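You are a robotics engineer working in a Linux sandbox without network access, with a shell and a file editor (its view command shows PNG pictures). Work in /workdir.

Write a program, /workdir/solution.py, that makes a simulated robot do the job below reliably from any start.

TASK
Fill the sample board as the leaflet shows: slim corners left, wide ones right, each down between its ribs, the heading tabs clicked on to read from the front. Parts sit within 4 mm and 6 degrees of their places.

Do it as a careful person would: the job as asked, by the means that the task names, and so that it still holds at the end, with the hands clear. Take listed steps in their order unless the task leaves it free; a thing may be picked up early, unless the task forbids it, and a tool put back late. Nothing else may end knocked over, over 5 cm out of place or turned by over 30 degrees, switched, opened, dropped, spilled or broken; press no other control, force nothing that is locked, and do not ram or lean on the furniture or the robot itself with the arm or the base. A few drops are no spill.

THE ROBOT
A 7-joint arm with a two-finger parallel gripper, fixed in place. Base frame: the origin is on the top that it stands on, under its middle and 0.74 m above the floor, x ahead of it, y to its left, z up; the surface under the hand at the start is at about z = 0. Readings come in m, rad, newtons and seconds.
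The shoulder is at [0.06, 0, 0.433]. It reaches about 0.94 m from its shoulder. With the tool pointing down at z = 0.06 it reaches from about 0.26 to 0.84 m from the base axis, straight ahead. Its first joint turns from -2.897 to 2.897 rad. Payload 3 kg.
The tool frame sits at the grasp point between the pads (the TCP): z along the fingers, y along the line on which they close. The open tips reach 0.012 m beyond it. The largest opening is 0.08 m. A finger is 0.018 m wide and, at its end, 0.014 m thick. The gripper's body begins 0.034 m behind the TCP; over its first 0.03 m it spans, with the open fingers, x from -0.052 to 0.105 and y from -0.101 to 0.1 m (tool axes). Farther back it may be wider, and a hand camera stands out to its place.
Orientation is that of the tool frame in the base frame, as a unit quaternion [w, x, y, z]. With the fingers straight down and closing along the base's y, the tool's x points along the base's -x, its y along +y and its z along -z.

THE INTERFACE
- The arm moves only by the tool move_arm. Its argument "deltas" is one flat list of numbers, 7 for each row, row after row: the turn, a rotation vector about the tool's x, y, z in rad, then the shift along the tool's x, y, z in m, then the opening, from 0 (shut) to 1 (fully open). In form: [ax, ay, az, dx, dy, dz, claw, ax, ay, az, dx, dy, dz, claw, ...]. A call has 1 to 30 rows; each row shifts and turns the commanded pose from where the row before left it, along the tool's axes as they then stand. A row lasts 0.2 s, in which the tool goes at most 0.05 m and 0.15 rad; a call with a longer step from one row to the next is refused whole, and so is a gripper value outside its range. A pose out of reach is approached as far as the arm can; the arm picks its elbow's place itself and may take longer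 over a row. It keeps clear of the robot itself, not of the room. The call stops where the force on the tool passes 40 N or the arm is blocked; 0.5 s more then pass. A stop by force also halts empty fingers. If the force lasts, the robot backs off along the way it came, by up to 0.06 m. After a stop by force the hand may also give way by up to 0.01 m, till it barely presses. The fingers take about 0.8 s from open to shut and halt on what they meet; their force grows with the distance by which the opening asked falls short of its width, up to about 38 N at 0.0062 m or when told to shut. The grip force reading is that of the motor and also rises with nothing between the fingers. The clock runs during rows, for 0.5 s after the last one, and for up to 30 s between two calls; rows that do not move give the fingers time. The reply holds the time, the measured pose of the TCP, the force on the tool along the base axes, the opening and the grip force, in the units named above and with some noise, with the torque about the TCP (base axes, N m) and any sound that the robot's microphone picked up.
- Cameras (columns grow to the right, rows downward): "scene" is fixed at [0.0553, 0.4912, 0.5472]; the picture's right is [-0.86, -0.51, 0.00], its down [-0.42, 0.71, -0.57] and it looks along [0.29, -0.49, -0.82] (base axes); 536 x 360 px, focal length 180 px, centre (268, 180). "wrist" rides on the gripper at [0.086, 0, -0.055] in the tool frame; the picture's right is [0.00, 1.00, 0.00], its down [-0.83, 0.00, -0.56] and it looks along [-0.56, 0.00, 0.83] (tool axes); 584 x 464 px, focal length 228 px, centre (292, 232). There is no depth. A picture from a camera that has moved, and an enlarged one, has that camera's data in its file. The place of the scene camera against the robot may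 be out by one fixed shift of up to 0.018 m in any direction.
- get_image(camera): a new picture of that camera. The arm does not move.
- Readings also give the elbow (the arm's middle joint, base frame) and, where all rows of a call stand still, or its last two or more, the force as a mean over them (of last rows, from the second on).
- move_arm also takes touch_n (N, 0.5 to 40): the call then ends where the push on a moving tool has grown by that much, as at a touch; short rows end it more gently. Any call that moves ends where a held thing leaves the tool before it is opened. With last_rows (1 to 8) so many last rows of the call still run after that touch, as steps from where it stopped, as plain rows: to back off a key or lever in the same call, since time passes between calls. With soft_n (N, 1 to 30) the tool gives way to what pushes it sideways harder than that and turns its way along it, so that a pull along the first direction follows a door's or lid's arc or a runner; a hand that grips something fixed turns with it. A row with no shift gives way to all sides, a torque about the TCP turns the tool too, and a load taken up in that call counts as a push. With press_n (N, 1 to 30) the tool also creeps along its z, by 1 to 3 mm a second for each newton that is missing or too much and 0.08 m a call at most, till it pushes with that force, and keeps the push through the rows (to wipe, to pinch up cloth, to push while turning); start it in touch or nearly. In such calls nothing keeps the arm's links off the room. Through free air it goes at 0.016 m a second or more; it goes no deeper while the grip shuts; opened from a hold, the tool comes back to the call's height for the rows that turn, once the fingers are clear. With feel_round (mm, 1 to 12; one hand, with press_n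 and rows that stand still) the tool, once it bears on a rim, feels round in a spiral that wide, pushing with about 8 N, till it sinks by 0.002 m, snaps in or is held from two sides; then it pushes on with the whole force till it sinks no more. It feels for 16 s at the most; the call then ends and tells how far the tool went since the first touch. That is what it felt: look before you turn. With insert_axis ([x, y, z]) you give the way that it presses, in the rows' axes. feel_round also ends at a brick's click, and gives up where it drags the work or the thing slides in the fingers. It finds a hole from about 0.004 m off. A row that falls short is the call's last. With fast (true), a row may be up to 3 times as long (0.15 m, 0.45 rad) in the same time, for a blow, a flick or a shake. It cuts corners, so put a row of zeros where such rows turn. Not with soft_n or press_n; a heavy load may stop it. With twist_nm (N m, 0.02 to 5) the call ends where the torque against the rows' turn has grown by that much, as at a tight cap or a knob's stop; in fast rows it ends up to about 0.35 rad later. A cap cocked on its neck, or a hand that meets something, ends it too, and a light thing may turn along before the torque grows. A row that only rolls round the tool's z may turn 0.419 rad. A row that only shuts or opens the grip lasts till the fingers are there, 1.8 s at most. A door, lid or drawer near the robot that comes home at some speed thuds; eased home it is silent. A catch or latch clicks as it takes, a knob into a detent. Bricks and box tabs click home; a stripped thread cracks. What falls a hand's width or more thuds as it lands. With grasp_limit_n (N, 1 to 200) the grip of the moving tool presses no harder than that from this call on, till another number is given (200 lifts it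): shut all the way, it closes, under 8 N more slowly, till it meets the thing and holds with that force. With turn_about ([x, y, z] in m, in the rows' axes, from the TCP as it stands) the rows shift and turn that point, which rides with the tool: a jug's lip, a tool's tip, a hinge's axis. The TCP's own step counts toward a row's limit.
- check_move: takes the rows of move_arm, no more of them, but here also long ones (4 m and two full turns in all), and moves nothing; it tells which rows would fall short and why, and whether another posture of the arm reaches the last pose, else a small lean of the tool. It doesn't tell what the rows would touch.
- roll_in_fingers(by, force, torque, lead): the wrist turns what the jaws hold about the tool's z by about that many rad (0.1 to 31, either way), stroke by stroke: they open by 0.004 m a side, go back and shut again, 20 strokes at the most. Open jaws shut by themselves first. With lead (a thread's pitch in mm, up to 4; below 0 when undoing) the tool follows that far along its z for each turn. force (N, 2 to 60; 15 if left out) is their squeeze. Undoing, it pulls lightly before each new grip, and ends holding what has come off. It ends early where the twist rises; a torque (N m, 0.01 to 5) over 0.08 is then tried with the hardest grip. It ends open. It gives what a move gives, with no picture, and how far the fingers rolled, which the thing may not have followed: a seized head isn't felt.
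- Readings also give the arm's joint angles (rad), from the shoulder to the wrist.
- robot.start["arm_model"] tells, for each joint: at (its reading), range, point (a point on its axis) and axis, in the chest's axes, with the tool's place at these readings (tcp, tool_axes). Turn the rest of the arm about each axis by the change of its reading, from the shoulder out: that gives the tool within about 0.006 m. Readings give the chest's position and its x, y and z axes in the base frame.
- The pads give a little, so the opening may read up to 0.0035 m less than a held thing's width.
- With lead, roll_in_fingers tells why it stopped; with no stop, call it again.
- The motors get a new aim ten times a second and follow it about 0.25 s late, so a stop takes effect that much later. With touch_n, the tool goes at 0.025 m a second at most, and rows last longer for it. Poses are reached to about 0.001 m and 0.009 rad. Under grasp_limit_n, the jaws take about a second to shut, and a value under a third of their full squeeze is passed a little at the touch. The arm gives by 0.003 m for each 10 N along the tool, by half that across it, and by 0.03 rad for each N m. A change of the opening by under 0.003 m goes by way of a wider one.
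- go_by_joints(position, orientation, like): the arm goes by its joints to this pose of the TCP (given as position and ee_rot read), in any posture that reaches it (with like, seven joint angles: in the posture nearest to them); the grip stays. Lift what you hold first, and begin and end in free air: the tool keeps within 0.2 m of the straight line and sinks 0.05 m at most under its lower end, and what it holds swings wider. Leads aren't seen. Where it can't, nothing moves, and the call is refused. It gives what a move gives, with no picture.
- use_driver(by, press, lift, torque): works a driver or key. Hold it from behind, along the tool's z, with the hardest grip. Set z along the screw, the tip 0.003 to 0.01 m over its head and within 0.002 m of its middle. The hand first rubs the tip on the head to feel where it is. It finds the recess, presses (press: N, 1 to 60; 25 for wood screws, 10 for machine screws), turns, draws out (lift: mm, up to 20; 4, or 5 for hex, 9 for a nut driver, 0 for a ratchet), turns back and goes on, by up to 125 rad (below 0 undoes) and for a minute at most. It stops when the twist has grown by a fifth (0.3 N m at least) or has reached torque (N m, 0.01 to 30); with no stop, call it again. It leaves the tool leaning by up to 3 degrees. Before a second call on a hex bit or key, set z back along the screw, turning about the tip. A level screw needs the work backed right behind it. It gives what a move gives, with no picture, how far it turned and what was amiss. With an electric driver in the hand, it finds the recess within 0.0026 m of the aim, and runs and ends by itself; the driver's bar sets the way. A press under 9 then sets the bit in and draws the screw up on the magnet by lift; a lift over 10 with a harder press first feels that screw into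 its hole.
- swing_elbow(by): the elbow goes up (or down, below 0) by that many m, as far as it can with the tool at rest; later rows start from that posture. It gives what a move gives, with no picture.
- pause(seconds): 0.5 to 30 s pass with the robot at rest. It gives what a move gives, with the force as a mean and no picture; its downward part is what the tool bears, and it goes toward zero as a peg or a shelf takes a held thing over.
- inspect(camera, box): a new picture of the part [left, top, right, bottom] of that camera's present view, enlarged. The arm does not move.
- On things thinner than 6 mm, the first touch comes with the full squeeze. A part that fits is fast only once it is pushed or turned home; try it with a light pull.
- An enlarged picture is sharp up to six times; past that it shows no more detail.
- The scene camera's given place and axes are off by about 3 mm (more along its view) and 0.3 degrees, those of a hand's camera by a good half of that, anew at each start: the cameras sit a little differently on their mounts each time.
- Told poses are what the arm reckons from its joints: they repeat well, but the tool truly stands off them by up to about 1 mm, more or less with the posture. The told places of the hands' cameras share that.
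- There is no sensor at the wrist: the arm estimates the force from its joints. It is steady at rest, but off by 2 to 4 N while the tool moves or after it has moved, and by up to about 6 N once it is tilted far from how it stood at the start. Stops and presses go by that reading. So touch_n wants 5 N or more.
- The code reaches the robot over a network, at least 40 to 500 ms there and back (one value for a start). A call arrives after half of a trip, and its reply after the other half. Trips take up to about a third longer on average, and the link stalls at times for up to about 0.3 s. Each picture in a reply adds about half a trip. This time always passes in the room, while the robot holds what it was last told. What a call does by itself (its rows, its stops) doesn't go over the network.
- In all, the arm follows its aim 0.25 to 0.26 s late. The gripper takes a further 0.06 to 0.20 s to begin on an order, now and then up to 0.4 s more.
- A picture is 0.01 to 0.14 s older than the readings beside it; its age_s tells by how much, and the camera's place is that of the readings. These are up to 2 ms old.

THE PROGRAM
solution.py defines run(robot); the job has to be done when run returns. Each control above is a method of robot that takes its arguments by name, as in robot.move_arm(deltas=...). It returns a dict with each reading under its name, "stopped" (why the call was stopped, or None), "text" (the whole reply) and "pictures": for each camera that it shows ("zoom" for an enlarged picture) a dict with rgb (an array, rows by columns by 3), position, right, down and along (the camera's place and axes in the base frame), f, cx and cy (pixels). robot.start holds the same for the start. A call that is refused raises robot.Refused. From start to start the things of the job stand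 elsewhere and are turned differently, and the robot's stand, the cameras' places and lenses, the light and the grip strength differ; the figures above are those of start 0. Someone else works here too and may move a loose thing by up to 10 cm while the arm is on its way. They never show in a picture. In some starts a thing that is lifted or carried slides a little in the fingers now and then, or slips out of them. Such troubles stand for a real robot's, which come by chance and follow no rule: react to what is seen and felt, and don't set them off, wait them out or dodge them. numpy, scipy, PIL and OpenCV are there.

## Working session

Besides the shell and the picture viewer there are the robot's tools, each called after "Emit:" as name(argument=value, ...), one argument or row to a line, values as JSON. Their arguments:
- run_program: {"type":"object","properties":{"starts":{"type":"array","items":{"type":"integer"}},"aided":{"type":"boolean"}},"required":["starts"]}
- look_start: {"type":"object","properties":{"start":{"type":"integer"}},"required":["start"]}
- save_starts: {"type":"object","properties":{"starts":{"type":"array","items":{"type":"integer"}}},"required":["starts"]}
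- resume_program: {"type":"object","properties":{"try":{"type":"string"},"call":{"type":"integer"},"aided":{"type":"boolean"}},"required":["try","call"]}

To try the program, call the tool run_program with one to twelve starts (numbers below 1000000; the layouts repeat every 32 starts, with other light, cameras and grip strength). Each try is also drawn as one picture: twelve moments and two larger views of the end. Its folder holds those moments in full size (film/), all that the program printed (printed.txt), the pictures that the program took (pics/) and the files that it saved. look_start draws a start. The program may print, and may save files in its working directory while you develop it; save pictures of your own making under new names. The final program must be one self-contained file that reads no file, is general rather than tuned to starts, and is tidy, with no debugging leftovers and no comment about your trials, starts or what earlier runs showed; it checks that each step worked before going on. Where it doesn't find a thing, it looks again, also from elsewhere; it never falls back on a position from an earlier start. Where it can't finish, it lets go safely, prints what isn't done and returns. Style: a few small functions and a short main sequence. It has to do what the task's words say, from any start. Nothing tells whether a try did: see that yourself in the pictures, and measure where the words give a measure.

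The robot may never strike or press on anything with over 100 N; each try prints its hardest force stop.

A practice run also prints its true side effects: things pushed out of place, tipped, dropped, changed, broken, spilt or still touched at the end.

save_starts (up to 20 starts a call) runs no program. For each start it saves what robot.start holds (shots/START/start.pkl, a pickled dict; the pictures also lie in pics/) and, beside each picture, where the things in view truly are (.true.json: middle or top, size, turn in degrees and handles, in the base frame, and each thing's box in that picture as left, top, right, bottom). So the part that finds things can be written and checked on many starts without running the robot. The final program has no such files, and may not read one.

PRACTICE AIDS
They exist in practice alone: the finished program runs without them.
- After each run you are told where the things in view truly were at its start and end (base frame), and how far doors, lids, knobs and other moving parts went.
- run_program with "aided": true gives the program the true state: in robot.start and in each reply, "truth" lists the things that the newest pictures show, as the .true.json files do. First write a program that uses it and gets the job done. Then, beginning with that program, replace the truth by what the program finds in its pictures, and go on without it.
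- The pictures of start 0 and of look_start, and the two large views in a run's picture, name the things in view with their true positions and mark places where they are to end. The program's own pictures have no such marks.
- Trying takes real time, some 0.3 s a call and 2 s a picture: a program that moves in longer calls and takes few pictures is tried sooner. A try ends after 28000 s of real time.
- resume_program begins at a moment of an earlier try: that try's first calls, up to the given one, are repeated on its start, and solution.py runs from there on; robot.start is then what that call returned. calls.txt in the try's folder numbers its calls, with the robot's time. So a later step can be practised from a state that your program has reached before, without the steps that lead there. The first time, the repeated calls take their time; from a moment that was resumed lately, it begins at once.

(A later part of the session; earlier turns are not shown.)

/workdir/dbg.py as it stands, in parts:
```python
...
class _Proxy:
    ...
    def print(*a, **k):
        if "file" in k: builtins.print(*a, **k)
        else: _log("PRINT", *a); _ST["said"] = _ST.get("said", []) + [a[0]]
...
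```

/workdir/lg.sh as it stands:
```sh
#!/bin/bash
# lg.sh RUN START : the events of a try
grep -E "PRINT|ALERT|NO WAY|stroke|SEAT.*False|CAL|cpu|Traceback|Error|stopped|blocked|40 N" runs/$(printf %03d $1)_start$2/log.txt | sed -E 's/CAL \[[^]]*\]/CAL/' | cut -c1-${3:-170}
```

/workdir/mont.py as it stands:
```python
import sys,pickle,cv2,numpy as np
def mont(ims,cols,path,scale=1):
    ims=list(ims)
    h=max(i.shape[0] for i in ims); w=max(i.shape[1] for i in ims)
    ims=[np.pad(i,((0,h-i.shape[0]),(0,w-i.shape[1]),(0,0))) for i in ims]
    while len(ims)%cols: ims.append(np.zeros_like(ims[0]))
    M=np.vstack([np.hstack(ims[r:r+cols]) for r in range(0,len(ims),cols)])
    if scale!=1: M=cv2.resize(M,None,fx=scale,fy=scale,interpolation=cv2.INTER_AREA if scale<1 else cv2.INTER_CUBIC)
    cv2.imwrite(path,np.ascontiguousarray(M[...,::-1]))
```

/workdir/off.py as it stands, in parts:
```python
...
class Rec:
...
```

Emit:
run_program(
  starts=[5,10,7,2],
  aided=true,
)

```text
start 5: the program ran to its end; ended at 808 s after 680 calls; force stops 1, the hardest at 40 N; side effects: none; picture: runs/018_start5/film.png
truly, at the start (base frame, m): sample board middle [0.367, -0.073, 0.011], turned -91.0 degrees; slim white corner sample middle [0.305, 0.172, 0.009], turned -106.0 degrees; slim brown corner sample middle [0.257, 0.336, 0.009], turned -95.0 degrees; slim red corner sample middle [0.427, 0.184, 0.009], turned -69.0 degrees; medium white corner sample middle [0.197, 0.188, 0.009], turned -123.0 degrees; medium gold corner sample middle [0.445, 0.325, 0.009], turned -90.0 degrees; wide white corner sample middle [0.369, 0.308, 0.009], turned -92.0 degrees; wide gold corner sample middle [0.509, -0.317, 0.009], turned -87.0 degrees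; wide brown corner sample middle [0.529, 0.309, 0.009], turned -92.0 degrees; wide red corner sample middle [0.509, 0.184, 0.009], turned -89.0 degrees; blue heading tab middle [0.623, 0.213, 0.007], turned -82.0 degrees; orange heading tab middle [0.643, -0.346, 0.007], turned 59.0 degrees; sample board leaflet middle [0.644, -0.065, 0.133], turned -90.0 degrees
truly, at the end (base frame, m): sample board middle [0.366, -0.072, 0.011], turned -91.0 degrees; slim black corner sample middle [0.455, 0.034, 0.023], turned -91.0 degrees; slim white corner sample middle [0.403, 0.035, 0.023], turned -91.0 degrees; slim gold corner sample middle [0.353, 0.036, 0.023], turned -91.0 degrees; slim brown corner sample middle [0.302, 0.038, 0.023], turned -91.0 degrees; slim red corner sample middle [0.252, 0.038, 0.023], turned -91.0 degrees; medium black corner sample middle [0.451, -0.073, 0.023], turned -91.0 degrees; medium white corner sample middle [0.401, -0.074, 0.023], turned -91.0 degrees; medium gold corner sample middle [0.35, -0.072, 0.023], turned -91.0 degrees; medium brown corner sample middle [0.299, -0.071, 0.023], turned -92.0 degrees; medium red corner sample middle [0.248, -0.071, 0.023], turned -92.0 degrees; wide black corner sample middle [0.456, -0.462, 0.009], turned -95.0 degrees; wide white corner sample middle [0.397, -0.181, 0.023], turned -91.0 degrees; wide gold corner sample middle [0.347, -0.18, 0.023], turned -91.0 degrees; wide brown corner sample middle [0.296, -0.18, 0.023], turned -90.0 degrees; wide red corner sample middle [0.244, -0.178, 0.023], turned -91.0 degrees
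18 prints; last: Not done: wide black corner

start 10: the program ran to its end; ended at 1756 s after 1238 calls; force stops 2, the hardest at 40 N; side effects: none; picture: runs/018_start10/film.png
truly, at the start (base frame, m): sample board middle [0.272, 0.28, 0.011], turned -86.0 degrees; slim black corner sample middle [0.229, 0.032, 0.009], turned -93.0 degrees; slim white corner sample middle [0.315, 0.53, 0.009], turned -93.0 degrees; slim gold corner sample middle [0.292, -0.113, 0.009], turned -93.0 degrees; slim brown corner sample middle [0.169, 0.688, 0.009], turned -102.0 degrees; slim red corner sample middle [0.393, 0.54, 0.009], turned -93.0 degrees; medium black corner sample middle [0.212, -0.084, 0.009], turned -86.0 degrees; medium white corner sample middle [0.214, 0.532, 0.009], turned 174.0 degrees; medium gold corner sample middle [0.391, 0.657, 0.009], turned -90.0 degrees; medium brown corner sample middle [0.391, 0.034, 0.009], turned -89.0 degrees; medium red corner sample middle [0.321, 0.037, 0.009], turned -94.0 degrees; wide black corner sample middle [0.397, -0.09, 0.009], turned -86.0 degrees; wide white corner sample middle [0.319, 0.658, 0.009], turned -92.0 degrees; wide gold corner sample middle [0.459, 0.033, 0.009], turned -87.0 degrees; wide brown corner sample middle [0.47, 0.693, 0.009], turned -94.0 degrees; wide red corner sample middle [0.459, 0.534, 0.009], turned -89.0 degrees
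truly, at the end (base frame, m): sample board middle [0.272, 0.279, 0.011], turned -86.0 degrees; slim black corner sample middle [0.351, 0.392, 0.023], turned -86.0 degrees; slim white corner sample middle [0.3, 0.389, 0.023], turned 94.0 degrees; slim gold corner sample middle [0.25, 0.386, 0.023], turned -87.0 degrees; slim brown corner sample middle [0.198, 0.381, 0.023], turned -86.0 degrees; slim red corner sample middle [0.148, 0.378, 0.023], turned -86.0 degrees; medium black corner sample middle [0.356, 0.285, 0.023], turned -86.0 degrees; medium white corner sample middle [0.306, 0.281, 0.023], turned -86.0 degrees; medium gold corner sample middle [0.255, 0.278, 0.023], turned -86.0 degrees; medium brown corner sample middle [0.205, 0.273, 0.023], turned -86.0 degrees; medium red corner sample middle [0.154, 0.271, 0.023], turned -85.0 degrees; wide black corner sample middle [0.363, 0.177, 0.023], turned -86.0 degrees; wide white corner sample middle [0.312, 0.173, 0.023], turned -86.0 degrees; wide gold corner sample middle [0.262, 0.17, 0.023], turned -86.0 degrees; wide brown corner sample middle [0.214, 0.395, 0.039], turned -93.0 degrees; wide red corner sample middle [0.159, 0.162, 0.023], turned -86.0 degrees
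12 prints; last: Not done: slim brown corner, wide brown corner

start 7: the program ran to its end; ended at 1052 s after 779 calls; force stops 0; side effects: none; picture: runs/018_start7/film.png
truly, at the start (base frame, m): sample board middle [0.344, 0.331, 0.011], turned -91.0 degrees; slim black corner sample middle [0.298, 0.095, 0.009], turned -90.0 degrees; slim white corner sample middle [0.356, 0.581, 0.009], turned -107.0 degrees; slim gold corner sample middle [0.268, -0.081, 0.009], turned -60.0 degrees; slim brown corner sample middle [0.278, 0.703, 0.009], turned -68.0 degrees; slim red corner sample middle [0.443, 0.583, 0.009], turned -87.0 degrees; medium black corner sample middle [0.184, 0.092, 0.009], turned -96.0 degrees; medium white corner sample middle [0.244, 0.585, 0.009], turned -88.0 degrees; medium gold corner sample middle [0.441, 0.707, 0.009], turned -90.0 degrees; medium brown corner sample middle [0.441, 0.084, 0.009], turned -89.0 degrees; medium red corner sample middle [0.371, 0.087, 0.009], turned -94.0 degrees; wide black corner sample middle [0.453, -0.057, 0.009], turned -100.0 degrees; wide white corner sample middle [0.369, 0.708, 0.009], turned -92.0 degrees; wide gold corner sample middle [0.509, 0.083, 0.009], turned -87.0 degrees; wide brown corner sample middle [0.521, 0.698, 0.009], turned -83.0 degrees; wide red corner sample middle [0.509, 0.584, 0.009], turned -89.0 degrees
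truly, at the end (base frame, m): sample board middle [0.344, 0.332, 0.011], turned -91.0 degrees; slim black corner sample middle [0.432, 0.44, 0.023], turned -89.0 degrees; slim white corner sample middle [0.38, 0.44, 0.023], turned -90.0 degrees; slim gold corner sample middle [0.329, 0.44, 0.023], turned -91.0 degrees; slim brown corner sample middle [0.279, 0.441, 0.023], turned -90.0 degrees; slim red corner sample middle [0.227, 0.441, 0.023], turned -90.0 degrees; medium black corner sample middle [0.428, 0.332, 0.023], turned -90.0 degrees; medium white corner sample middle [0.377, 0.332, 0.023], turned -90.0 degrees; medium gold corner sample middle [0.327, 0.333, 0.023], turned -90.0 degrees; medium brown corner sample middle [0.275, 0.333, 0.023], turned -91.0 degrees; medium red corner sample middle [0.225, 0.333, 0.023], turned -90.0 degrees; wide black corner sample middle [0.426, 0.224, 0.023], turned -90.0 degrees; wide white corner sample middle [0.375, 0.225, 0.023], turned -91.0 degrees; wide gold corner sample middle [0.323, 0.224, 0.023], turned -91.0 degrees; wide brown corner sample middle [0.273, 0.225, 0.023], turned -90.0 degrees; wide red corner sample middle [0.222, 0.225, 0.023], turned -91.0 degrees
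2 prints; last: The board is filled.

start 2: the program ran to its end; ended at 1394 s after 952 calls; force stops 0; side effects: none; picture: runs/018_start2/film.png
truly, at the start (base frame, m): sample board middle [0.363, 0.286, 0.011], turned -93.0 degrees; slim black corner sample middle [0.3, 0.036, 0.009], turned -86.0 degrees; slim white corner sample middle [0.358, 0.535, 0.009], turned -79.0 degrees; slim gold corner sample middle [0.285, -0.13, 0.009], turned -103.0 degrees; slim brown corner sample middle [0.3, 0.691, 0.009], turned -97.0 degrees; slim red corner sample middle [0.442, 0.535, 0.009], turned -88.0 degrees; medium black corner sample middle [0.204, -0.002, 0.009], turned -63.0 degrees; medium white corner sample middle [0.201, 0.55, 0.009], turned -128.0 degrees; medium gold corner sample middle [0.441, 0.657, 0.009], turned -90.0 degrees; medium brown corner sample middle [0.441, 0.034, 0.009], turned -89.0 degrees; medium red corner sample middle [0.371, 0.037, 0.009], turned -94.0 degrees; wide black corner sample middle [0.452, -0.098, 0.009], turned -99.0 degrees; wide white corner sample middle [0.369, 0.658, 0.009], turned -92.0 degrees; wide gold corner sample middle [0.51, 0.018, 0.009], turned -88.0 degrees; wide brown corner sample middle [0.518, 0.698, 0.009], turned -88.0 degrees; wide red corner sample middle [0.509, 0.534, 0.009], turned -89.0 degrees
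truly, at the end (base frame, m): sample board middle [0.363, 0.286, 0.011], turned -93.0 degrees; slim black corner sample middle [0.456, 0.388, 0.023], turned -93.0 degrees; slim white corner sample middle [0.405, 0.391, 0.023], turned -93.0 degrees; slim gold corner sample middle [0.355, 0.395, 0.023], turned -93.0 degrees; slim brown corner sample middle [0.304, 0.397, 0.023], turned -93.0 degrees; slim red corner sample middle [0.253, 0.4, 0.023], turned -93.0 degrees; medium black corner sample middle [0.449, 0.28, 0.023], turned -95.0 degrees; medium white corner sample middle [0.397, 0.284, 0.023], turned -93.0 degrees; medium gold corner sample middle [0.347, 0.287, 0.023], turned -93.0 degrees; medium brown corner sample middle [0.296, 0.29, 0.023], turned -94.0 degrees; medium red corner sample middle [0.245, 0.292, 0.023], turned -93.0 degrees; wide black corner sample middle [0.44, 0.172, 0.023], turned -93.0 degrees; wide white corner sample middle [0.39, 0.176, 0.023], turned -93.0 degrees; wide gold corner sample middle [0.338, 0.178, 0.023], turned -93.0 degrees; wide brown corner sample middle [0.288, 0.181, 0.023], turned -94.0 degrees; wide red corner sample middle [0.236, 0.185, 0.023], turned -94.0 degrees
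3 prints; last: The board is filled.
```

```bash
cd /workdir; for s in 5 10 7 2; do echo == $s; ./lg.sh 18 $s 150; done
```

```text
== 5
[22] CAL (367.2 -72.8 0.0 -1.1°) 0.081
[58]   move_arm 8 {'touch_n': 8} [253.0, 57.8, 37.1] w65.2 F [-2.0, -0.0, 1.0] q4 2.94 side 63 t81 stopped in row 8: the force on the tool changed by 
[59] SEAT slim red corner True (-0.3 -0.4 0.5 -0.0°) False
[83]   move_arm 8 {'touch_n': 8} [304.2, 16.3, 37.2] w65.2 F [-2.0, 1.0, 1.0] q4 2.86 side -109 t112 stopped in row 8: the force on the tool changed b
[84] SEAT slim brown corner True (-0.7 -0.1 -0.1 0.2°) False
[106] SEAT slim gold corner True (0.4 0.3 -0.2 -0.1°) False
[107]   move_arm 1  [354.2, 54.6, 31.5] w76.2 F [-1.0, -1.0, -1.0] q4 2.81 side 3 t142 stopped in row 1: the force on the tool passed its limit at 40 
[125] SEAT slim white corner True (-0.1 0.5 0.4 -0.2°) False
[146] SEAT slim black corner True (0.7 0.6 0.7 -0.2°) False
[167] SEAT medium red corner True (0.5 0.0 0.3 -0.1° 0° -1°) False
[189] SEAT medium brown corner True (-0.0 -0.6 -0.3 -0.0°) False
[210]   move_arm 8 {'touch_n': 8} [350.4, -54.7, 31.9] w65.2 F [-1.0, 2.0, 1.0] q4 2.81 side -1 t266 stopped in row 8: the force on the tool changed b
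[210] SEAT medium gold corner True (0.2 0.4 -0.1 0.2°) False
[233]   move_arm 8 {'touch_n': 8} [404.0, -54.1, 35.4] w65.0 F [-2.0, 1.0, 2.0] q4 2.45 side 61 t294 stopped in row 8: the force on the tool changed b
[233] SEAT medium white corner True (0.8 -0.2 0.5 0.1°) False
[254] SEAT medium black corner True (0.5 -0.5 0.0 -0.0°) False
[275] SEAT wide red corner True (0.2 -0.7 0.1 0.2°) False
[300]   move_arm 8 {'touch_n': 8} [296.6, -163.5, 35.1] w65.2 F [-0.0, 0.0, 1.0] q4 2.84 side -1 t374 stopped in row 8: the force on the tool changed 
[302] SEAT wide brown corner True (1.5 0.9 -0.3 0.1°) False
[321]   move_arm 8 {'touch_n': 8} [346.7, -165.5, 34.7] w65.0 F [-2.0, -1.0, -0.0] q4 2.74 side -0 t399 stopped in row 8: the force on the tool change
[322] SEAT wide gold corner True (0.5 -0.5 -0.3 0.0°) False
[339] PRINT Trying again: the board was not found.
[351] PRINT Trying again: the board was not found.
[363] PRINT Trying again: the board was not found.
[375] PRINT Trying again: the board was not found.
[387] PRINT Trying again: the board was not found.
[399] PRINT Trying again: the board was not found.
[411] PRINT Trying again: the board was not found.
[430]   move_arm 8 {'touch_n': 8} [397.2, -165.5, 37.6] w65.2 F [-3.0, 1.0, 1.0] q4 2.63 side -1 t515 stopped in row 7: the force on the tool changed 
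[432] SEAT wide white corner True (2.0 0.9 0.7 0.2°) False
[444]   move_arm 3  [455.4, -446.9, 60.5] w0.0 F [-2.0, 0.0, -1.0] q4 1.94 side -2 t532 stopped in row 3: the held thing left the tool 
[444] PRINT Trying again: stopped in row 3: the held thing left the tool.
[459] PRINT Trying again: the board was not found.
[471] PRINT Trying again: the board was not found.
[483] PRINT Trying again: the board was not found.
[495] PRINT Trying again: the board was not found.
[508] PRINT Trying again: the board was not found.
[520] PRINT Trying again: the board was not found.
[533] PRINT Trying again: the board was not found.
[595] PRINT The medium tab does not sit right and is taken anew.
[602]   move_arm 2 {'touch_n': 8} [527.3, 224.8, 23.4] w66.9 F [-2.0, -0.0, 0.0] q4 2.17 side -0 t713 stopped in row 2: the force on the tool changed 
[622]   move_arm 8 {'touch_n': 8} [507.0, -74.7, 29.8] w67.4 F [-3.0, -0.0, 2.0] q4 2.39 side 0 t738 stopped in row 8: the force on the tool changed b
[679] PRINT Stopped: the board was not found.
[680] PRINT Not done: wide black corner
[680] cpu 67.233090042
== 10
[21] CAL (272.2 278.6 0.0 4.3°) 0.083
[56] SEAT slim red corner True (-0.4 0.3 0.7 0.1°) False
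[80] SEAT slim brown corner True (0.3 -0.0 1.1 -0.2°) False
[104] SEAT slim gold corner True (-0.1 0.9 -0.1 0.1°) False
[118]   go_by_joints 0  [315.3, 528.2, 80.0] w0.0 F [-0.0, 2.0, -1.0] q4 2.00 side -4 t181 the held thing left the tool stopped: the held thing left t
[118] PRINT Trying again: the held thing left the tool.
[143] CAL (272.1 278.6 0.0 4.4°) 0.073
[179]   move_arm 8 {'touch_n': 8} [297.9, 408.2, 34.9] w65.5 F [-1.0, 0.0, -0.0] q4 2.34 side -4 t276 stopped in row 8: the force on the tool changed 
[180] SEAT slim white corner True (1.9 2.2 -0.3 -0.1°) False
[207] CAL (272.1 278.5 0.0 4.4°) 0.112
[245] SEAT slim black corner True (0.7 0.1 -0.1 -0.2°) False
[269]   move_arm 8 {'touch_n': 8} [151.8, 287.2, 32.9] w65.3 F [-1.0, -1.0, -0.0] q4 2.81 side -1 t410 stopped in row 8: the force on the tool changed
[269] SEAT medium red corner True (-0.6 0.6 0.9 0.4°) False
[290]   move_arm 9 {'touch_n': 8} [202.7, 290.5, 31.6] w65.3 F [-1.0, 0.0, 1.0] q4 2.75 side -3 t437 stopped in row 9: the force on the tool changed b
[290] SEAT medium brown corner True (-0.2 -0.0 -0.4 0.0°) False
[313] SEAT medium gold corner True (-0.1 0.7 0.7 0.0°) False
[332]   move_arm 8 {'touch_n': 8} [304.2, 298.0, 36.9] w65.5 F [-1.0, -0.0, -0.0] q4 2.60 side 2 t495 stopped in row 7: the force on the tool changed 
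[333] SEAT medium white corner True (1.2 2.1 0.4 0.1° -0° -0°) False
[360] PRINT Trying again: the medium black corner is not where it was.
[386] CAL (272.2 278.6 0.0 4.4°) 0.093
[423]   move_arm 8 {'touch_n': 8} [358.3, 267.9, 35.1] w65.5 F [-0.0, -1.0, 1.0] q4 2.55 side -1 t617 stopped in row 8: the force on the tool changed 
[424] SEAT medium black corner True (1.4 -0.1 -0.5 0.2°) False
[436]   move_arm 3  [459.7, 517.1, 60.1] w0.0 F [-1.0, -0.0, -0.0] q4 1.69 side 3 t635 stopped in row 3: the held thing left the tool 
[436] PRINT Trying again: stopped in row 3: the held thing left the tool.
[462] CAL (272.1 278.6 0.0 4.4°) 0.078
[521] CHOOSE stroke wide red corner at (225.7 165.4 19.0 138.8°) (210.2 164.3 50.9 3.8° 32° 0°) (175.8 162.8 45.9 4.4° 32° 0°) 0.0
[529]   move_arm 10 {'touch_n': 6} [210.1, 164.7, 50.9] w0.0 F [-1.0, -1.0, 0.0] q4 2.78 side -62 t764 stopped in row 7: the force on the tool changed
[531]   move_arm 20 {'press_n': 8} [208.0, 164.0, 51.3] w0.0 F [-0.0, -2.0, -0.0] q4 2.79 side -63 t766 stopped in row 4: the force on the tool passed
[532]   move_arm 22 {'touch_n': 8} [205.1, 163.6, 50.8] w0.0 F [0.0, -2.0, 0.0] q4 2.79 side -65 t768 stopped in row 4: the force on the tool changed 
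[551] SEAT wide red corner False (34.0 -0.7 4.5 -0.5°) False
[585]   go_by_joints 0  [338.5, 73.8, 65.6] w0.0 F [-3.0, -1.0, -1.0] q4 2.63 side 41 t838 the held thing left the tool stopped: the held thing left t
[585] PRINT Trying again: the held thing left the tool.
[609] CAL (272.1 278.7 0.0 4.3°) 0.092
[664] CHOOSE stroke wide red corner at (225.5 166.4 19.0 139.0°) (210.0 165.3 50.9 4.0° 32° 0°) (175.6 163.1 45.9 4.3° 32° 0°) 0.0
[672]   move_arm 9 {'touch_n': 6} [210.2, 165.2, 51.1] w0.0 F [-1.0, -1.0, 0.0] q4 2.78 side -62 t956 stopped in row 8: the force on the tool changed 
[674]   move_arm 20 {'press_n': 8} [177.1, 162.8, 50.7] w0.0 F [-1.0, -2.0, -1.0] q4 2.84 side -87 t962 stopped in row 20: the force on the tool passe
[675]   move_arm 4 {'touch_n': 8} [175.8, 163.8, 46.0] w0.0 F [-1.0, -2.0, 2.0] q4 2.83 side -92 t964 stopped in row 4: the force on the tool changed 
[675] SEAT wide red corner True (0.2 0.7 0.1 -0.2°) False
[690]   move_arm 3  [470.7, 673.0, 64.3] w0.0 F [-0.0, 1.0, -2.0] q4 0.84 side -67 t986 stopped in row 3: the held thing left the tool 
[690] PRINT Trying again: stopped in row 3: the held thing left the tool.
[717] CAL (272.1 278.4 0.0 4.4°) 0.091
[770]   go_by_joints 0  [215.7, 385.2, 80.0] w0.0 F [-2.0, -2.0, -1.0] q4 2.40 side -10 t1103 the held thing left the tool stopped: the held thing lef
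[770] PRINT Trying again: the held thing left the tool.
[795] CAL (272.1 278.5 0.0 4.4°) 0.113
[826]   go_by_joints 0  [201.1, 413.8, 79.5] w0.0 F [-1.0, -1.0, -3.0] q4 2.52 side -1 t1180 the held thing left the tool stopped: the held thing left
[826] PRINT Trying again: the held thing left the tool.
[851] CAL (272.2 278.5 0.0 4.4°) 0.089
[869] CHOOSE wide brown corner at (188.0 227.9 14.0 49.6° 1° 18°) NO WAY
[887]   move_arm 8 {'touch_n': 8} [260.7, 185.6, 35.2] w65.3 F [-1.0, 1.0, 0.0] q4 2.87 side -0 t1269 stopped in row 7: the force on the tool changed 
[888] SEAT wide gold corner True (0.6 0.9 -0.1 -0.4°) False
[910] SEAT wide white corner True (0.8 0.4 0.0 -0.2°) False
[929] SEAT wide black corner True (0.6 0.4 -0.4 -0.1°) False
[956] CHOOSE medium tab at (615.4 556.8 0.0 -105.9°) NO WAY
[956] CHOOSE stroke medium tab at (615.4 556.8 0.0 -105.9°) (570.8 583.5 25.0 59.1°) (490.8 583.4 25.0 59.1°) 0.08
[965]   move_arm 10 {'touch_n': 6} [570.9, 584.3, 24.8] w79.7 F [-1.0, -0.0, 1.0] q4 0.64 side 1 t1374 stopped in row 9: the force on the tool changed
[994] CAL (271.6 278.0 0.0 4.3°) 0.11
[1030]   move_arm 1 {'touch_n': 8} [197.0, 499.3, 20.3] w67.7 F [0.0, 1.0, -0.0] q4 2.05 side 101 t1476 stopped in row 1: the force on the tool change
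[1041]   move_arm 2 {'touch_n': 8} [200.3, 500.6, 21.3] w79.2 F [-2.0, 2.0, -0.0] q4 2.16 side 1 t1492 stopped in row 2: the force on the tool changed
[1041] PRINT Trying again: stopped in row 2: the force on the tool changed by as much as was asked.
[1067] CAL (271.8 278.0 0.0 4.3°) 0.105
[1093] PRINT Trying again: the arm fell short.
[1117] CAL (271.8 278.0 0.0 4.2°) 0.1
[1150] PRINT The medium tab does not sit right and is taken anew.
[1156]   move_arm 2 {'touch_n': 8} [203.8, 500.4, 20.6] w67.7 F [-1.0, -1.0, 2.0] q4 2.07 side -47 t1651 stopped in row 2: the force on the tool chang
[1237] PRINT Stopped: the board was not found.
[1238] PRINT Not done: slim brown corner, wide brown corner
[1238] cpu 202.112912037
== 7
[19] CAL (343.9 332.6 0.0 -0.7°) 0.076
[51]   move_arm 8 {'touch_n': 8} [228.6, 460.6, 32.2] w65.1 F [0.0, 0.0, 1.0] q4 2.28 side 1 t83 stopped in row 8: the force on the tool changed by as
[51] SEAT slim red corner True (0.0 -0.6 0.2 -0.2°) False
[70]   move_arm 8 {'touch_n': 8} [279.1, 460.5, 35.6] w65.1 F [1.0, 0.0, 2.0] q4 2.22 side -1 t106 stopped in row 7: the force on the tool changed by 
[73] SEAT slim brown corner True (0.8 -0.8 0.4 -0.5°) False
[96]   move_arm 1 {'touch_n': 8} [321.0, -69.8, 30.8] w11.1 F [1.0, -2.0, -0.0] q4 2.79 side 105 t139 stopped in row 1: the force on the tool changed 
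[97]   move_arm 1 {'touch_n': 8} [321.0, -70.3, 29.0] w11.1 F [0.0, -1.0, 0.0] q4 2.78 side 104 t140 stopped in row 1: the force on the tool changed b
[121] SEAT slim gold corner True (0.5 -0.6 -0.6 -0.3°) False
[139]   move_arm 8 {'touch_n': 8} [381.0, 458.6, 34.5] w65.5 F [-1.0, 0.0, 2.0] q4 2.04 side -2 t192 stopped in row 8: the force on the tool changed b
[140] SEAT slim white corner True (0.4 -0.8 1.2 -0.2° 0° -0°) False
[158]   go_by_joints 0  [431.7, 459.3, 80.4] w0.0 F [0.0, -0.0, -0.0] q4 1.98 side 1 t216 the held thing left the tool stopped: the held thing left th
[158] PRINT Trying again: the held thing left the tool.
[179] CAL (343.8 332.8 0.0 -0.6°) 0.088
[229]   move_arm 8 {'touch_n': 8} [431.5, 460.0, 35.1] w65.1 F [-0.0, 0.0, 1.0] q4 1.92 side -1 t318 stopped in row 8: the force on the tool changed b
[231] SEAT slim black corner True (1.9 0.6 -0.3 0.0°) False
[252] SEAT medium red corner True (-0.0 0.3 -0.4 0.2°) False
[271] SEAT medium brown corner True (0.4 -0.5 -0.3 -0.2°) False
[293]   move_arm 8 {'touch_n': 8} [326.0, 349.1, 37.8] w65.1 F [-0.0, -3.0, 4.0] q4 2.54 side 24 t399 stopped in row 8: the force on the tool changed 
[294] SEAT medium gold corner True (0.8 0.4 1.6 -0.0°) False
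[315]   move_arm 8 {'touch_n': 8} [377.9, 349.8, 35.8] w65.1 F [1.0, -1.0, 2.0] q4 2.34 side -2 t427 stopped in row 8: the force on the tool changed b
[317] SEAT medium white corner True (1.3 0.3 0.2 -0.3°) False
[320] CHOOSE medium black corner at (214.8 89.3 0.0 128.6°) NO WAY
[320] CHOOSE stroke medium black corner at (214.8 89.3 0.0 128.6°) (199.4 91.1 31.9 -6.4° 32° 0°) (278.8 100.9 31.9 -6.4° 32° 0°) 0.0
[329]   move_arm 9 {'touch_n': 6} [199.2, 91.5, 32.0] w0.0 F [0.0, -0.0, 0.0] q4 2.90 side -133 t446 stopped in row 7: the force on the tool changed b
[356] CAL (343.9 332.9 0.0 -0.7°) 0.088
[393] SEAT medium black corner True (0.7 -0.4 0.6 -0.0°) False
[417] CHOOSE stroke wide red corner at (263.8 227.5 19.0 135.5°) (244.6 227.4 50.1 0.5° 17° 0°) (234.1 226.1 45.1 -0.7° 17° 0°) 0.0
[424]   move_arm 9 {'touch_n': 6} [244.7, 228.2, 50.2] w0.0 F [-0.0, -1.0, 3.0] q4 2.77 side -85 t581 stopped in row 7: the force on the tool changed 
[427]   move_arm 2 {'touch_n': 8} [233.7, 226.4, 45.4] w0.0 F [0.0, -1.0, 2.0] q4 2.78 side -93 t586 stopped in row 2: the force on the tool changed b
[427] SEAT wide red corner True (-0.4 0.3 0.3 -0.2°) False
[467] SEAT wide brown corner True (0.6 0.7 0.6 0.2°) False
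[495] CAL (344.0 332.8 0.0 -0.7°) 0.081
[528]   move_arm 8 {'touch_n': 8} [324.0, 240.4, 32.1] w65.1 F [1.0, -1.0, 3.0] q4 2.67 side 2 t724 stopped in row 8: the force on the tool changed by
[528] SEAT wide gold corner True (0.3 -0.2 0.1 0.1°) False
[551]   move_arm 8 {'touch_n': 8} [374.4, 208.8, 36.6] w65.1 F [-0.0, -2.0, -0.0] q4 2.62 side 2 t753 stopped in row 8: the force on the tool changed 
[552] SEAT wide white corner True (0.9 -0.3 0.4 -0.2°) False
[571]   move_arm 8 {'touch_n': 8} [425.4, 240.2, 35.7] w65.1 F [2.0, -0.0, 2.0] q4 2.45 side -1 t780 stopped in row 8: the force on the tool changed b
[573] SEAT wide black corner True (1.7 0.7 0.2 0.2°) False
[618] CHOOSE medium tab at (610.6 629.7 0.0 -66.6°) NO WAY
[618] CHOOSE stroke medium tab at (610.6 629.7 0.0 -66.6°) (560.9 613.7 27.1 -66.6° 17° 0°) (480.9 613.9 27.1 -66.6° 17° 0°) 0.08
[626]   move_arm 9 {'touch_n': 6} [560.9, 613.9, 27.3] w79.5 F [0.0, -1.0, 2.0] q4 0.74 side -21 t852 stopped in row 7: the force on the tool changed 
[655] CAL (343.8 333.0 0.0 -0.7°) 0.09
[691]   move_arm 8 {'touch_n': 8} [480.9, 330.0, 32.4] w67.7 F [-0.0, -0.0, 2.0] q4 2.24 side 159 t944 stopped in row 8: the force on the tool changed
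[735]   move_arm 9 {'touch_n': 8} [482.7, 223.0, 35.9] w67.7 F [0.0, -3.0, 1.0] q4 2.33 side -1 t1001 stopped in row 6: the force on the tool changed 
[762] CAL (344.1 333.2 0.0 -0.5°) 0.115
[779] PRINT The board is filled.
[779] cpu 103.697992425
== 2
[21] CAL (363.6 285.2 0.0 -3.3°) 0.111
[53] SEAT slim red corner True (-0.0 0.6 0.3 0.2°) False
[92] SEAT slim brown corner True (0.4 0.5 0.0 -0.3°) False
[117] CAL (363.6 285.4 0.0 -3.3°) 0.092
[154] SEAT slim gold corner True (0.5 0.4 -0.6 0.2°) False
[171] SEAT slim white corner True (-0.2 0.1 0.3 -0.1°) False
[192] SEAT slim black corner True (-0.2 0.1 0.1 -0.1°) False
[216] CAL (363.6 285.4 0.0 -3.3°) 0.098
[250]   move_arm 8 {'touch_n': 8} [245.9, 309.9, 32.5] w65.3 F [-1.0, 0.0, 0.0] q4 2.66 side 0 t386 stopped in row 8: the force on the tool changed by
[250] SEAT medium red corner True (-0.2 0.3 0.5 -0.1°) False
[269] SEAT medium brown corner True (0.5 0.1 0.4 -0.4°) False
[290]   move_arm 9 {'touch_n': 8} [347.2, 303.4, 32.6] w65.0 F [1.0, 0.0, 0.0] q4 2.50 side -2 t439 stopped in row 9: the force on the tool changed by
[290] SEAT medium gold corner True (-0.1 -0.3 0.6 0.1°) False
[309] SEAT medium white corner True (0.8 1.4 0.3 0.3°) False
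[321]   move_arm 2  [280.1, -23.9, 69.0] w79.3 F [-0.0, -0.0, 1.0] q4 2.87 side -79 t481 stopped in row 1: the arm was blocked (forearm on something o
[321] ALERT the forearm leant on something, up to 51 N
[321] PRINT Trying again: stopped in row 1: the arm was blocked (forearm on something outside).
[345] CAL (363.5 285.3 0.0 -3.3°) 0.087
[383] SEAT medium black corner True (0.8 -0.4 0.2 0.5°) False
[404] SEAT wide red corner True (-0.0 -0.3 1.2 -0.3°) False
[448] SEAT wide brown corner True (0.8 0.7 -0.5 0.0°) False
[467] SEAT wide gold corner True (0.2 0.2 0.0 -0.2°) False
[488]   move_arm 8 {'touch_n': 8} [390.3, 191.6, 32.1] w65.3 F [0.0, 0.0, 2.0] q4 2.60 side -3 t727 stopped in row 8: the force on the tool changed by
[488] SEAT wide white corner True (0.6 0.4 0.1 -0.1°) False
[502]   go_by_joints 0  [453.7, -42.9, 80.3] w0.0 F [1.0, 0.0, 1.0] q4 2.63 side -2 t745 the held thing left the tool stopped: the held thing left the
[502] PRINT Trying again: the held thing left the tool.
[531] CAL (363.7 285.4 0.0 -3.4°) 0.088
[577] CAL (363.7 285.3 0.0 -3.3°) 0.077
[626] CAL (363.8 285.3 0.0 -3.4°) 0.091
[662]   move_arm 9 {'touch_n': 8} [510.7, 385.2, 36.2] w68.1 F [0.0, 0.0, -0.0] q4 1.93 side -2 t970 stopped in row 8: the force on the tool changed b
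[673] CHOOSE medium tab at (673.6 563.5 0.0 -91.2°) NO WAY
[673] CHOOSE stroke medium tab at (673.6 563.5 0.0 -91.2°) (625.0 604.8 27.7 -106.2° 26° 0°) (545.0 604.7 27.7 -106.2° 26° 0°) 0.08
[684]   move_arm 10 {'touch_n': 6} [625.2, 605.5, 27.6] w79.8 F [1.0, 1.0, 0.0] q4 0.71 side -39 t1009 stopped in row 9: the force on the tool changed
[721] CAL (363.6 285.4 0.0 -3.3°) 0.089
[833]   move_arm 8 {'touch_n': 8} [496.3, 169.1, 29.4] w67.6 F [-2.0, -1.0, 1.0] q4 2.35 side 1 t1242 stopped in row 8: the force on the tool changed 
[865] CAL (363.7 285.3 0.0 -3.4°) 0.1
[899]   move_arm 8 {'touch_n': 8} [441.0, 188.2, 32.0] w65.3 F [-1.0, 1.0, 1.0] q4 2.48 side -0 t1330 stopped in row 8: the force on the tool changed 
[899] SEAT wide black corner True (0.5 -0.0 0.0 -0.2°) False
[933] CAL (363.5 285.2 0.0 -3.4°) 0.125
[952] PRINT The board is filled.
[952] cpu 148.821345792
```

View /workdir/runs/018_start2/film.png

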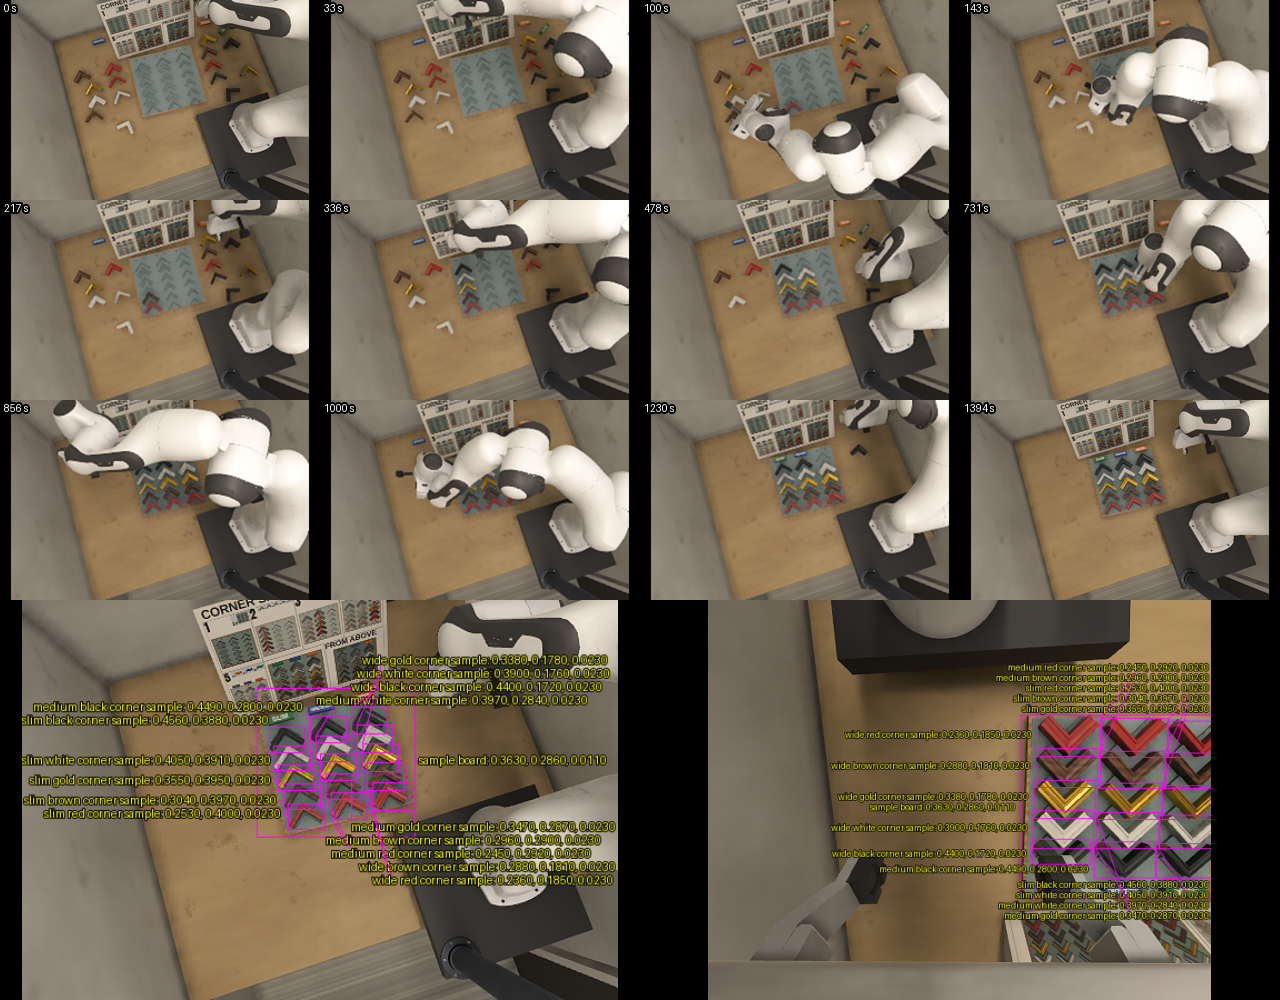

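```bash
cd /workdir && grep -E "CHOOSE|left the tool|FOUND|held|refit" runs/018_start10/log.txt | awk -F'[][]' '$2>100 && $2<215 || $2>680 && $2<875' | sed -E 's/[a-z]+ [a-z]+:=; //g' | cut -c1-230; python - <<'E'
from off import *
R=Rec(18,10)
print([ (S['pic']) for S in R.surveys])
E
```

```text
[102] held  slim gold corner pic 18 score 0.94 moved (0.0 0.0 0.0 0.0°) err (-0.2 -0.6 0.1 0.2°) true-goal (0.5 -0.3 28.0 -0.3°)
[107] refit slim gold corner pic 19 score 0.94 moved (0.7 0.5 0.0 0.0°) err (0.3 -0.2 0.0 0.3°) true-goal (0.5 0.7 0.0 -0.3°)
[107] CHOOSE slim white corner at (342.1 527.5 0.0 132.1°) grasp (33.0 6.0 18.0 -90.0°) w 0.066 to goal
[113] refit slim white corner pic 20 score 0.99 moved (0.2 0.3 0.0 -0.3°) err (-0.2 -0.8 0.0 -0.2°) true-goal None
[118]   go_by_joints 0  [315.3, 528.2, 80.0] w0.0 F [-0.0, 2.0, -1.0] q4 2.00 side -4 t181 the held thing left the tool stopped: the held thing left the tool; the commanded pose is now the measured one
[118] PRINT Trying again: the held thing left the tool.
[125] refit board pic 21 score 0.47 moved (-2.0 1.5 0.0 -0.1°) err None true-goal None
[161] FOUND slim white:(354.7 559.3 0.0 31.5°); slim black:(256.2 28.9 0.0 131.2°); medium red:(349.6 33.6 0.0 131.2°); medium brown:(419.4 34.1 0.0 136.7°); medium gold:(420.0 655.9 0.0 134.4°); medium white:(210.9 501.4 0.0 39.2
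[161] CHOOSE slim white corner at (354.7 559.3 0.0 31.5°) grasp (33.0 6.0 18.0 -90.0°) w 0.066 to goal
[169] refit slim white corner pic 31 score 0.82 moved (-1.2 -2.2 0.0 -0.9°) err (-13.8 -55.8 0.0 178.7° -180° 0°) true-goal None
[177] held  slim white corner pic 32 score 0.79 moved (-1.5 0.0 0.0 0.0°) err (55.6 4.0 0.7 -179.9° -180° 0°) true-goal (-56.9 -5.0 27.0 179.6° 180° 0°)
[184] refit slim white corner pic 33 score 0.93 moved (2.5 -0.8 0.0 -0.9°) err (56.4 2.7 0.0 178.5° -180° 0°) true-goal (-53.9 -3.5 0.0 -179.4° 180° 0°)
[190] refit board pic 34 score 0.47 moved (-2.0 2.0 0.0 -0.1°) err None true-goal None
[687] refit wide brown corner pic 108 score 0.98 moved (0.5 1.2 0.0 0.6°) err (-0.6 -0.7 0.0 -0.1°) true-goal None
[690]   move_arm 3  [470.7, 673.0, 64.3] w0.0 F [-0.0, 1.0, -2.0] q4 0.84 side -67 t986 stopped in row 3: the held thing left the tool 
[690] PRINT Trying again: stopped in row 3: the held thing left the tool.
[700] refit board pic 109 score 0.39 moved (-2.5 1.5 0.0 -0.1°) err None true-goal None
[735] FOUND wide brown:(512.1 682.9 0.0 131.8°); wide gold:(491.3 34.5 0.0 138.9°); wide white:(349.9 656.1 0.0 133.5°); wide black:(428.1 -89.2 0.0 138.9°); slim tab:(555.7 -90.1 0.0 -155.9°); medium tab:(615.1 556.2 0.0 -106.5°)
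[735] CHOOSE wide brown corner at (512.1 682.9 0.0 131.8°) grasp (33.0 12.8 20.1 90.0° 17° 0°) w 0.066 to (125.0 500.0 0.0 139.4°)
[745] refit wide brown corner pic 119 score 0.86 moved (-0.8 1.2 0.0 0.6°) err (-1.8 -1.2 0.0 0.4°) true-goal None
[758] refit wide brown corner pic 120 score 0.95 moved (0.5 -0.7 0.0 -0.6°) err (-0.6 -1.9 0.0 -0.2°) true-goal None
[758] CHOOSE wide brown corner at (125.5 499.2 0.0 138.8°) grasp (33.0 2.2 20.1 -90.0° 17° 0°) w 0.066 to goal
[765] refit wide brown corner pic 121 score 0.97 moved (0.3 0.7 0.0 0.6°) err (-0.3 -1.2 0.0 0.4°) true-goal None
[770]   go_by_joints 0  [215.7, 385.2, 80.0] w0.0 F [-2.0, -2.0, -1.0] q4 2.40 side -10 t1103 the held thing left the tool stopped: the held thing left the tool; the commanded pose is now the measured one
[770] PRINT Trying again: the held thing left the tool.
[777] refit board pic 122 score 0.38 moved (-2.5 2.0 0.0 0.0°) err None true-goal None
[813] FOUND slim brown:(186.7 229.0 16.3 49.3° 2° 23°); wide brown:(239.2 387.4 30.8 136.9°); wide gold:(491.1 34.8 0.0 139.2°); wide white:(350.2 655.9 0.0 133.2°); wide black:(428.4 -89.4 0.0 138.7°); slim tab:(556.0 -89.7 0.0 -
[813] CHOOSE wide brown corner at (239.2 387.4 30.8 136.9°) grasp (33.0 11.0 18.0 -90.0°) w 0.066 to (125.0 500.0 0.0 139.4°)
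[821] refit wide brown corner pic 132 score 0.62 moved (0.8 1.3 0.0 0.9°) err (0.8 -1.0 -0.2 -0.2°) true-goal None
[826]   go_by_joints 0  [201.1, 413.8, 79.5] w0.0 F [-1.0, -1.0, -3.0] q4 2.52 side -1 t1180 the held thing left the tool stopped: the held thing left the tool; the commanded pose is now the measured one
[826] PRINT Trying again: the held thing left the tool.
[833] refit board pic 133 score 0.38 moved (-2.5 2.0 0.0 -0.1°) err None true-goal None
[869] FOUND slim brown:(180.4 311.9 13.8 -130.0° -23° 1°); wide brown:(188.0 227.9 14.0 49.6° 1° 18°); wide gold:(491.1 34.2 0.0 138.7°); wide white:(349.9 656.0 0.0 133.2°); wide black:(428.3 -89.3 0.0 138.7°); slim tab:(555.9 -8
[869] CHOOSE wide brown corner at (188.0 227.9 14.0 49.6° 1° 18°) NO WAY
[869] CHOOSE wide gold corner at (491.1 34.2 0.0 138.7°) grasp (33.0 11.0 18.0 -90.0°) w 0.066 to goal
[10, 30, 43, 70, 84, 102, 118, 131, 142, 164, 177, 188]
```

```bash
cd /workdir && cat sl.sh; ./sl.sh 18 10 528 536; ./sl.sh 18 10 672 676; echo; ./sl.sh 18 5 103 109; echo; ./sl.sh 18 2 312 323; ./sl.sh 18 7 424 428; ./sl.sh 18 7 329 333
```

```text
#!/bin/bash
# sl.sh RUN START FROM TO : part of a log
awk -v a=$3 -v b=$4 '{n=substr($1,2)+0; if(n>=a&&n<=b)print}' runs/$(printf %03d $1)_start$2/log.txt | sed -E "s/\{'position.*\]\} /{} /; s/ +/ /g" | cut -c1-${5:-200}
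[528] move_arm 1 [210.0, 165.1, 61.3] w0.0 F [-2.0, -2.0, 0.0] q4 2.80 side -57 t761 
[529] move_arm 10 {'touch_n': 6} [210.1, 164.7, 50.9] w0.0 F [-1.0, -1.0, 0.0] q4 2.78 side -62 t764 stopped in row 7: the force on the tool changed by as much as was asked 
[530] move_arm 4 {'press_n': 8} [212.5, 164.8, 50.2] w0.0 F [0.0, -1.0, 7.0] q4 2.77 side -61 t765 
[531] move_arm 20 {'press_n': 8} [208.0, 164.0, 51.3] w0.0 F [-0.0, -2.0, -0.0] q4 2.79 side -63 t766 stopped in row 4: the force on the tool passed its limit at 40 N (the readings are from after the 
[532] move_arm 22 {'touch_n': 8} [205.1, 163.6, 50.8] w0.0 F [0.0, -2.0, 0.0] q4 2.79 side -65 t768 stopped in row 4: the force on the tool changed by as much as was asked 
[533] move_arm 4 {'press_n': 10} [205.7, 163.6, 50.9] w0.0 F [-1.0, -2.0, 11.0] q4 2.79 side -65 t769 
[534] move_arm 4 {'press_n': 10} [208.5, 163.9, 50.5] w0.0 F [0.0, -3.0, 9.0] q4 2.79 side -64 t771 
[535] move_arm 4 {'press_n': 10} [207.1, 163.9, 50.8] w0.0 F [0.0, -8.0, 10.0] q4 2.79 side -63 t772 
[536] move_arm 4 {'press_n': 10} [205.0, 164.4, 50.7] w0.0 F [1.0, -5.0, 9.0] q4 2.79 side -65 t774 
[672] move_arm 9 {'touch_n': 6} [210.2, 165.2, 51.1] w0.0 F [-1.0, -1.0, 0.0] q4 2.78 side -62 t956 stopped in row 8: the force on the tool changed by as much as was asked 
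[673] move_arm 4 {'press_n': 8} [212.1, 165.0, 50.3] w0.0 F [0.0, -4.0, 7.0] q4 2.78 side -60 t957 
[674] move_arm 20 {'press_n': 8} [177.1, 162.8, 50.7] w0.0 F [-1.0, -2.0, -1.0] q4 2.84 side -87 t962 stopped in row 20: the force on the tool passed its limit at 40 N (the readings are from after the
[675] move_arm 4 {'touch_n': 8} [175.8, 163.8, 46.0] w0.0 F [-1.0, -2.0, 2.0] q4 2.83 side -92 t964 stopped in row 4: the force on the tool changed by as much as was asked 
[675] SEAT wide red corner True (0.2 0.7 0.1 -0.2°) False
[676] move_arm 2 [175.0, 162.0, 75.8] w0.0 F [-3.0, -1.0, -2.0] q4 2.89 side -74 t965 
[676] CHOOSE wide brown corner at (499.9 688.8 0.0 130.3°) grasp (6.7 33.0 20.8 -180.0° 46° 0°) w 0.066 to goal

[103] go_by_joints 0 [353.4, 54.6, 60.4] w65.2 F [-1.0, -0.0, -0.0] q4 2.87 side 1 t138 
[104] held slim gold corner pic 18 score 0.94 moved (0.8 0.0 0.0 0.0°) err (0.5 -0.1 0.4 -0.2°) true-goal (-0.7 0.6 28.0 0.1°)
[105] move_arm 1 {'touch_n': 8} [354.8, 54.3, 42.5] w65.2 F [-1.0, 0.0, 1.0] q4 2.83 side 1 t139 
[106] move_arm 8 {'touch_n': 8} [354.5, 54.9, 31.8] w65.2 F [-2.0, -0.0, 1.0] q4 2.81 side 2 t142 
[106] SEAT slim gold corner True (0.4 0.3 -0.2 -0.1°) False
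[107] move_arm 1 [354.2, 54.6, 31.5] w76.2 F [-1.0, -1.0, -1.0] q4 2.81 side 3 t142 stopped in row 1: the force on the tool passed its limit at 40 N (the readings are from after the stop) 
[108] move_arm 2 [354.2, 54.5, 59.4] w74.3 F [-1.0, -1.0, -0.0] q4 2.86 side 3 t144 
[109] refit slim gold corner pic 19 score 0.89 moved (1.5 -1.3 0.0 -1.1°) err (1.2 -1.8 0.0 -1.3°) true-goal (0.3 0.6 0.0 0.1°)
[109] CHOOSE slim white corner at (333.1 165.0 0.0 118.9°) grasp (33.0 6.0 18.0 -90.0°) w 0.066 to goal

[312] refit medium white corner pic 59 score 0.97 moved (1.3 -0.5 0.0 -1.1°) err (1.2 -1.2 0.0 -1.5°) true-goal (0.1 0.7 0.0 0.3°)
[312] CHOOSE medium black corner at (231.7 11.1 0.0 161.3°) grasp (7.0 33.0 19.9 -0.0° -14° 0°) w 0.066 to goal
[313] go_by_joints 0 [397.9, 300.6, 80.0] w74.1 F [0.0, -0.0, 0.0] q4 2.47 side -2 t468 
[314] move_arm 1 [398.0, 300.7, 79.9] w79.3 F [0.0, 0.0, 1.0] q4 2.46 side -2 t469 
[315] go_by_joints 0 [411.1, 167.9, 80.2] w79.3 F [0.0, -0.0, -1.0] q4 2.67 side -37 t471 
[316] go_by_joints 0 [407.6, 58.1, 80.5] w79.3 F [-1.0, -0.0, -1.0] q4 2.73 side -69 t474 
[317] go_by_joints 0 [407.4, -40.1, 80.3] w79.3 F [-1.0, -1.0, -1.0] q4 2.64 side -15 t476 
[318] go_by_joints 0 [343.0, -32.7, 74.3] w79.3 F [1.0, 0.0, -0.0] q4 2.82 side -19 t477 
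[319] go_by_joints 0 [278.6, -25.8, 68.0] w79.3 F [-0.0, -1.0, -0.0] q4 2.97 side -23 t478 
[320] REFUSED go_by_joints it found no way there; nothing moved
[321] move_arm 2 [280.1, -23.9, 69.0] w79.3 F [-0.0, -0.0, 1.0] q4 2.87 side -79 t481 stopped in row 1: the arm was blocked (forearm on something outside) the forearm leant on something, up to 51 N
[321] ALERT the forearm leant on something, up to 51 N
[321] PRINT Trying again: stopped in row 1: the arm was blocked (forearm on something outside).
[322] move_arm 1 [280.2, -24.0, 69.1] w79.3 F [-0.0, -0.0, 1.0] q4 2.87 side -79 t482 
[323] go_by_joints 0 [343.6, -31.2, 74.5] w79.3 F [0.0, -0.0, -1.0] q4 2.82 side -21 t484 
[424] move_arm 9 {'touch_n': 6} [244.7, 228.2, 50.2] w0.0 F [-0.0, -1.0, 3.0] q4 2.77 side -85 t581 stopped in row 7: the force on the tool changed by as much as was asked 
[425] move_arm 4 {'press_n': 8} [244.7, 228.1, 50.2] w0.0 F [0.0, -2.0, 5.0] q4 2.77 side -85 t582 
[426] move_arm 8 {'press_n': 8} [233.7, 226.3, 47.2] w0.0 F [1.0, -2.0, 1.0] q4 2.78 side -92 t585 
[427] move_arm 2 {'touch_n': 8} [233.7, 226.4, 45.4] w0.0 F [0.0, -1.0, 2.0] q4 2.78 side -93 t586 stopped in row 2: the force on the tool changed by as much as was asked 
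[427] SEAT wide red corner True (-0.4 0.3 0.3 -0.2°) False
[428] move_arm 2 [234.5, 226.4, 75.1] w0.0 F [0.0, -2.0, -1.0] q4 2.83 side -84 t587 
[428] CHOOSE wide brown corner at (552.2 703.4 0.0 141.8°) grasp (33.0 14.9 21.0 90.0° 40° 0°) w 0.066 to (150.0 500.0 0.0 134.3°)
[329] move_arm 9 {'touch_n': 6} [199.2, 91.5, 32.0] w0.0 F [0.0, -0.0, 0.0] q4 2.90 side -133 t446 stopped in row 7: the force on the tool changed by as much as was asked 
[330] move_arm 4 {'press_n': 8} [199.2, 91.4, 31.9] w0.0 F [-0.0, -0.0, 8.0] q4 2.90 side -134 t448 
[331] move_arm 30 {'press_n': 8} [255.1, 98.4, 20.6] w0.0 F [1.0, -2.0, 1.0] q4 2.75 side -107 t454 
[332] move_arm 12 {'press_n': 8} [278.6, 101.4, 15.2] w0.0 F [-3.0, -4.0, 6.0] q4 2.67 side -101 t457 
[333] move_arm 3 [278.2, 101.6, 43.9] w0.0 F [2.0, -1.0, -1.0] q4 2.73 side -94 t458 
```

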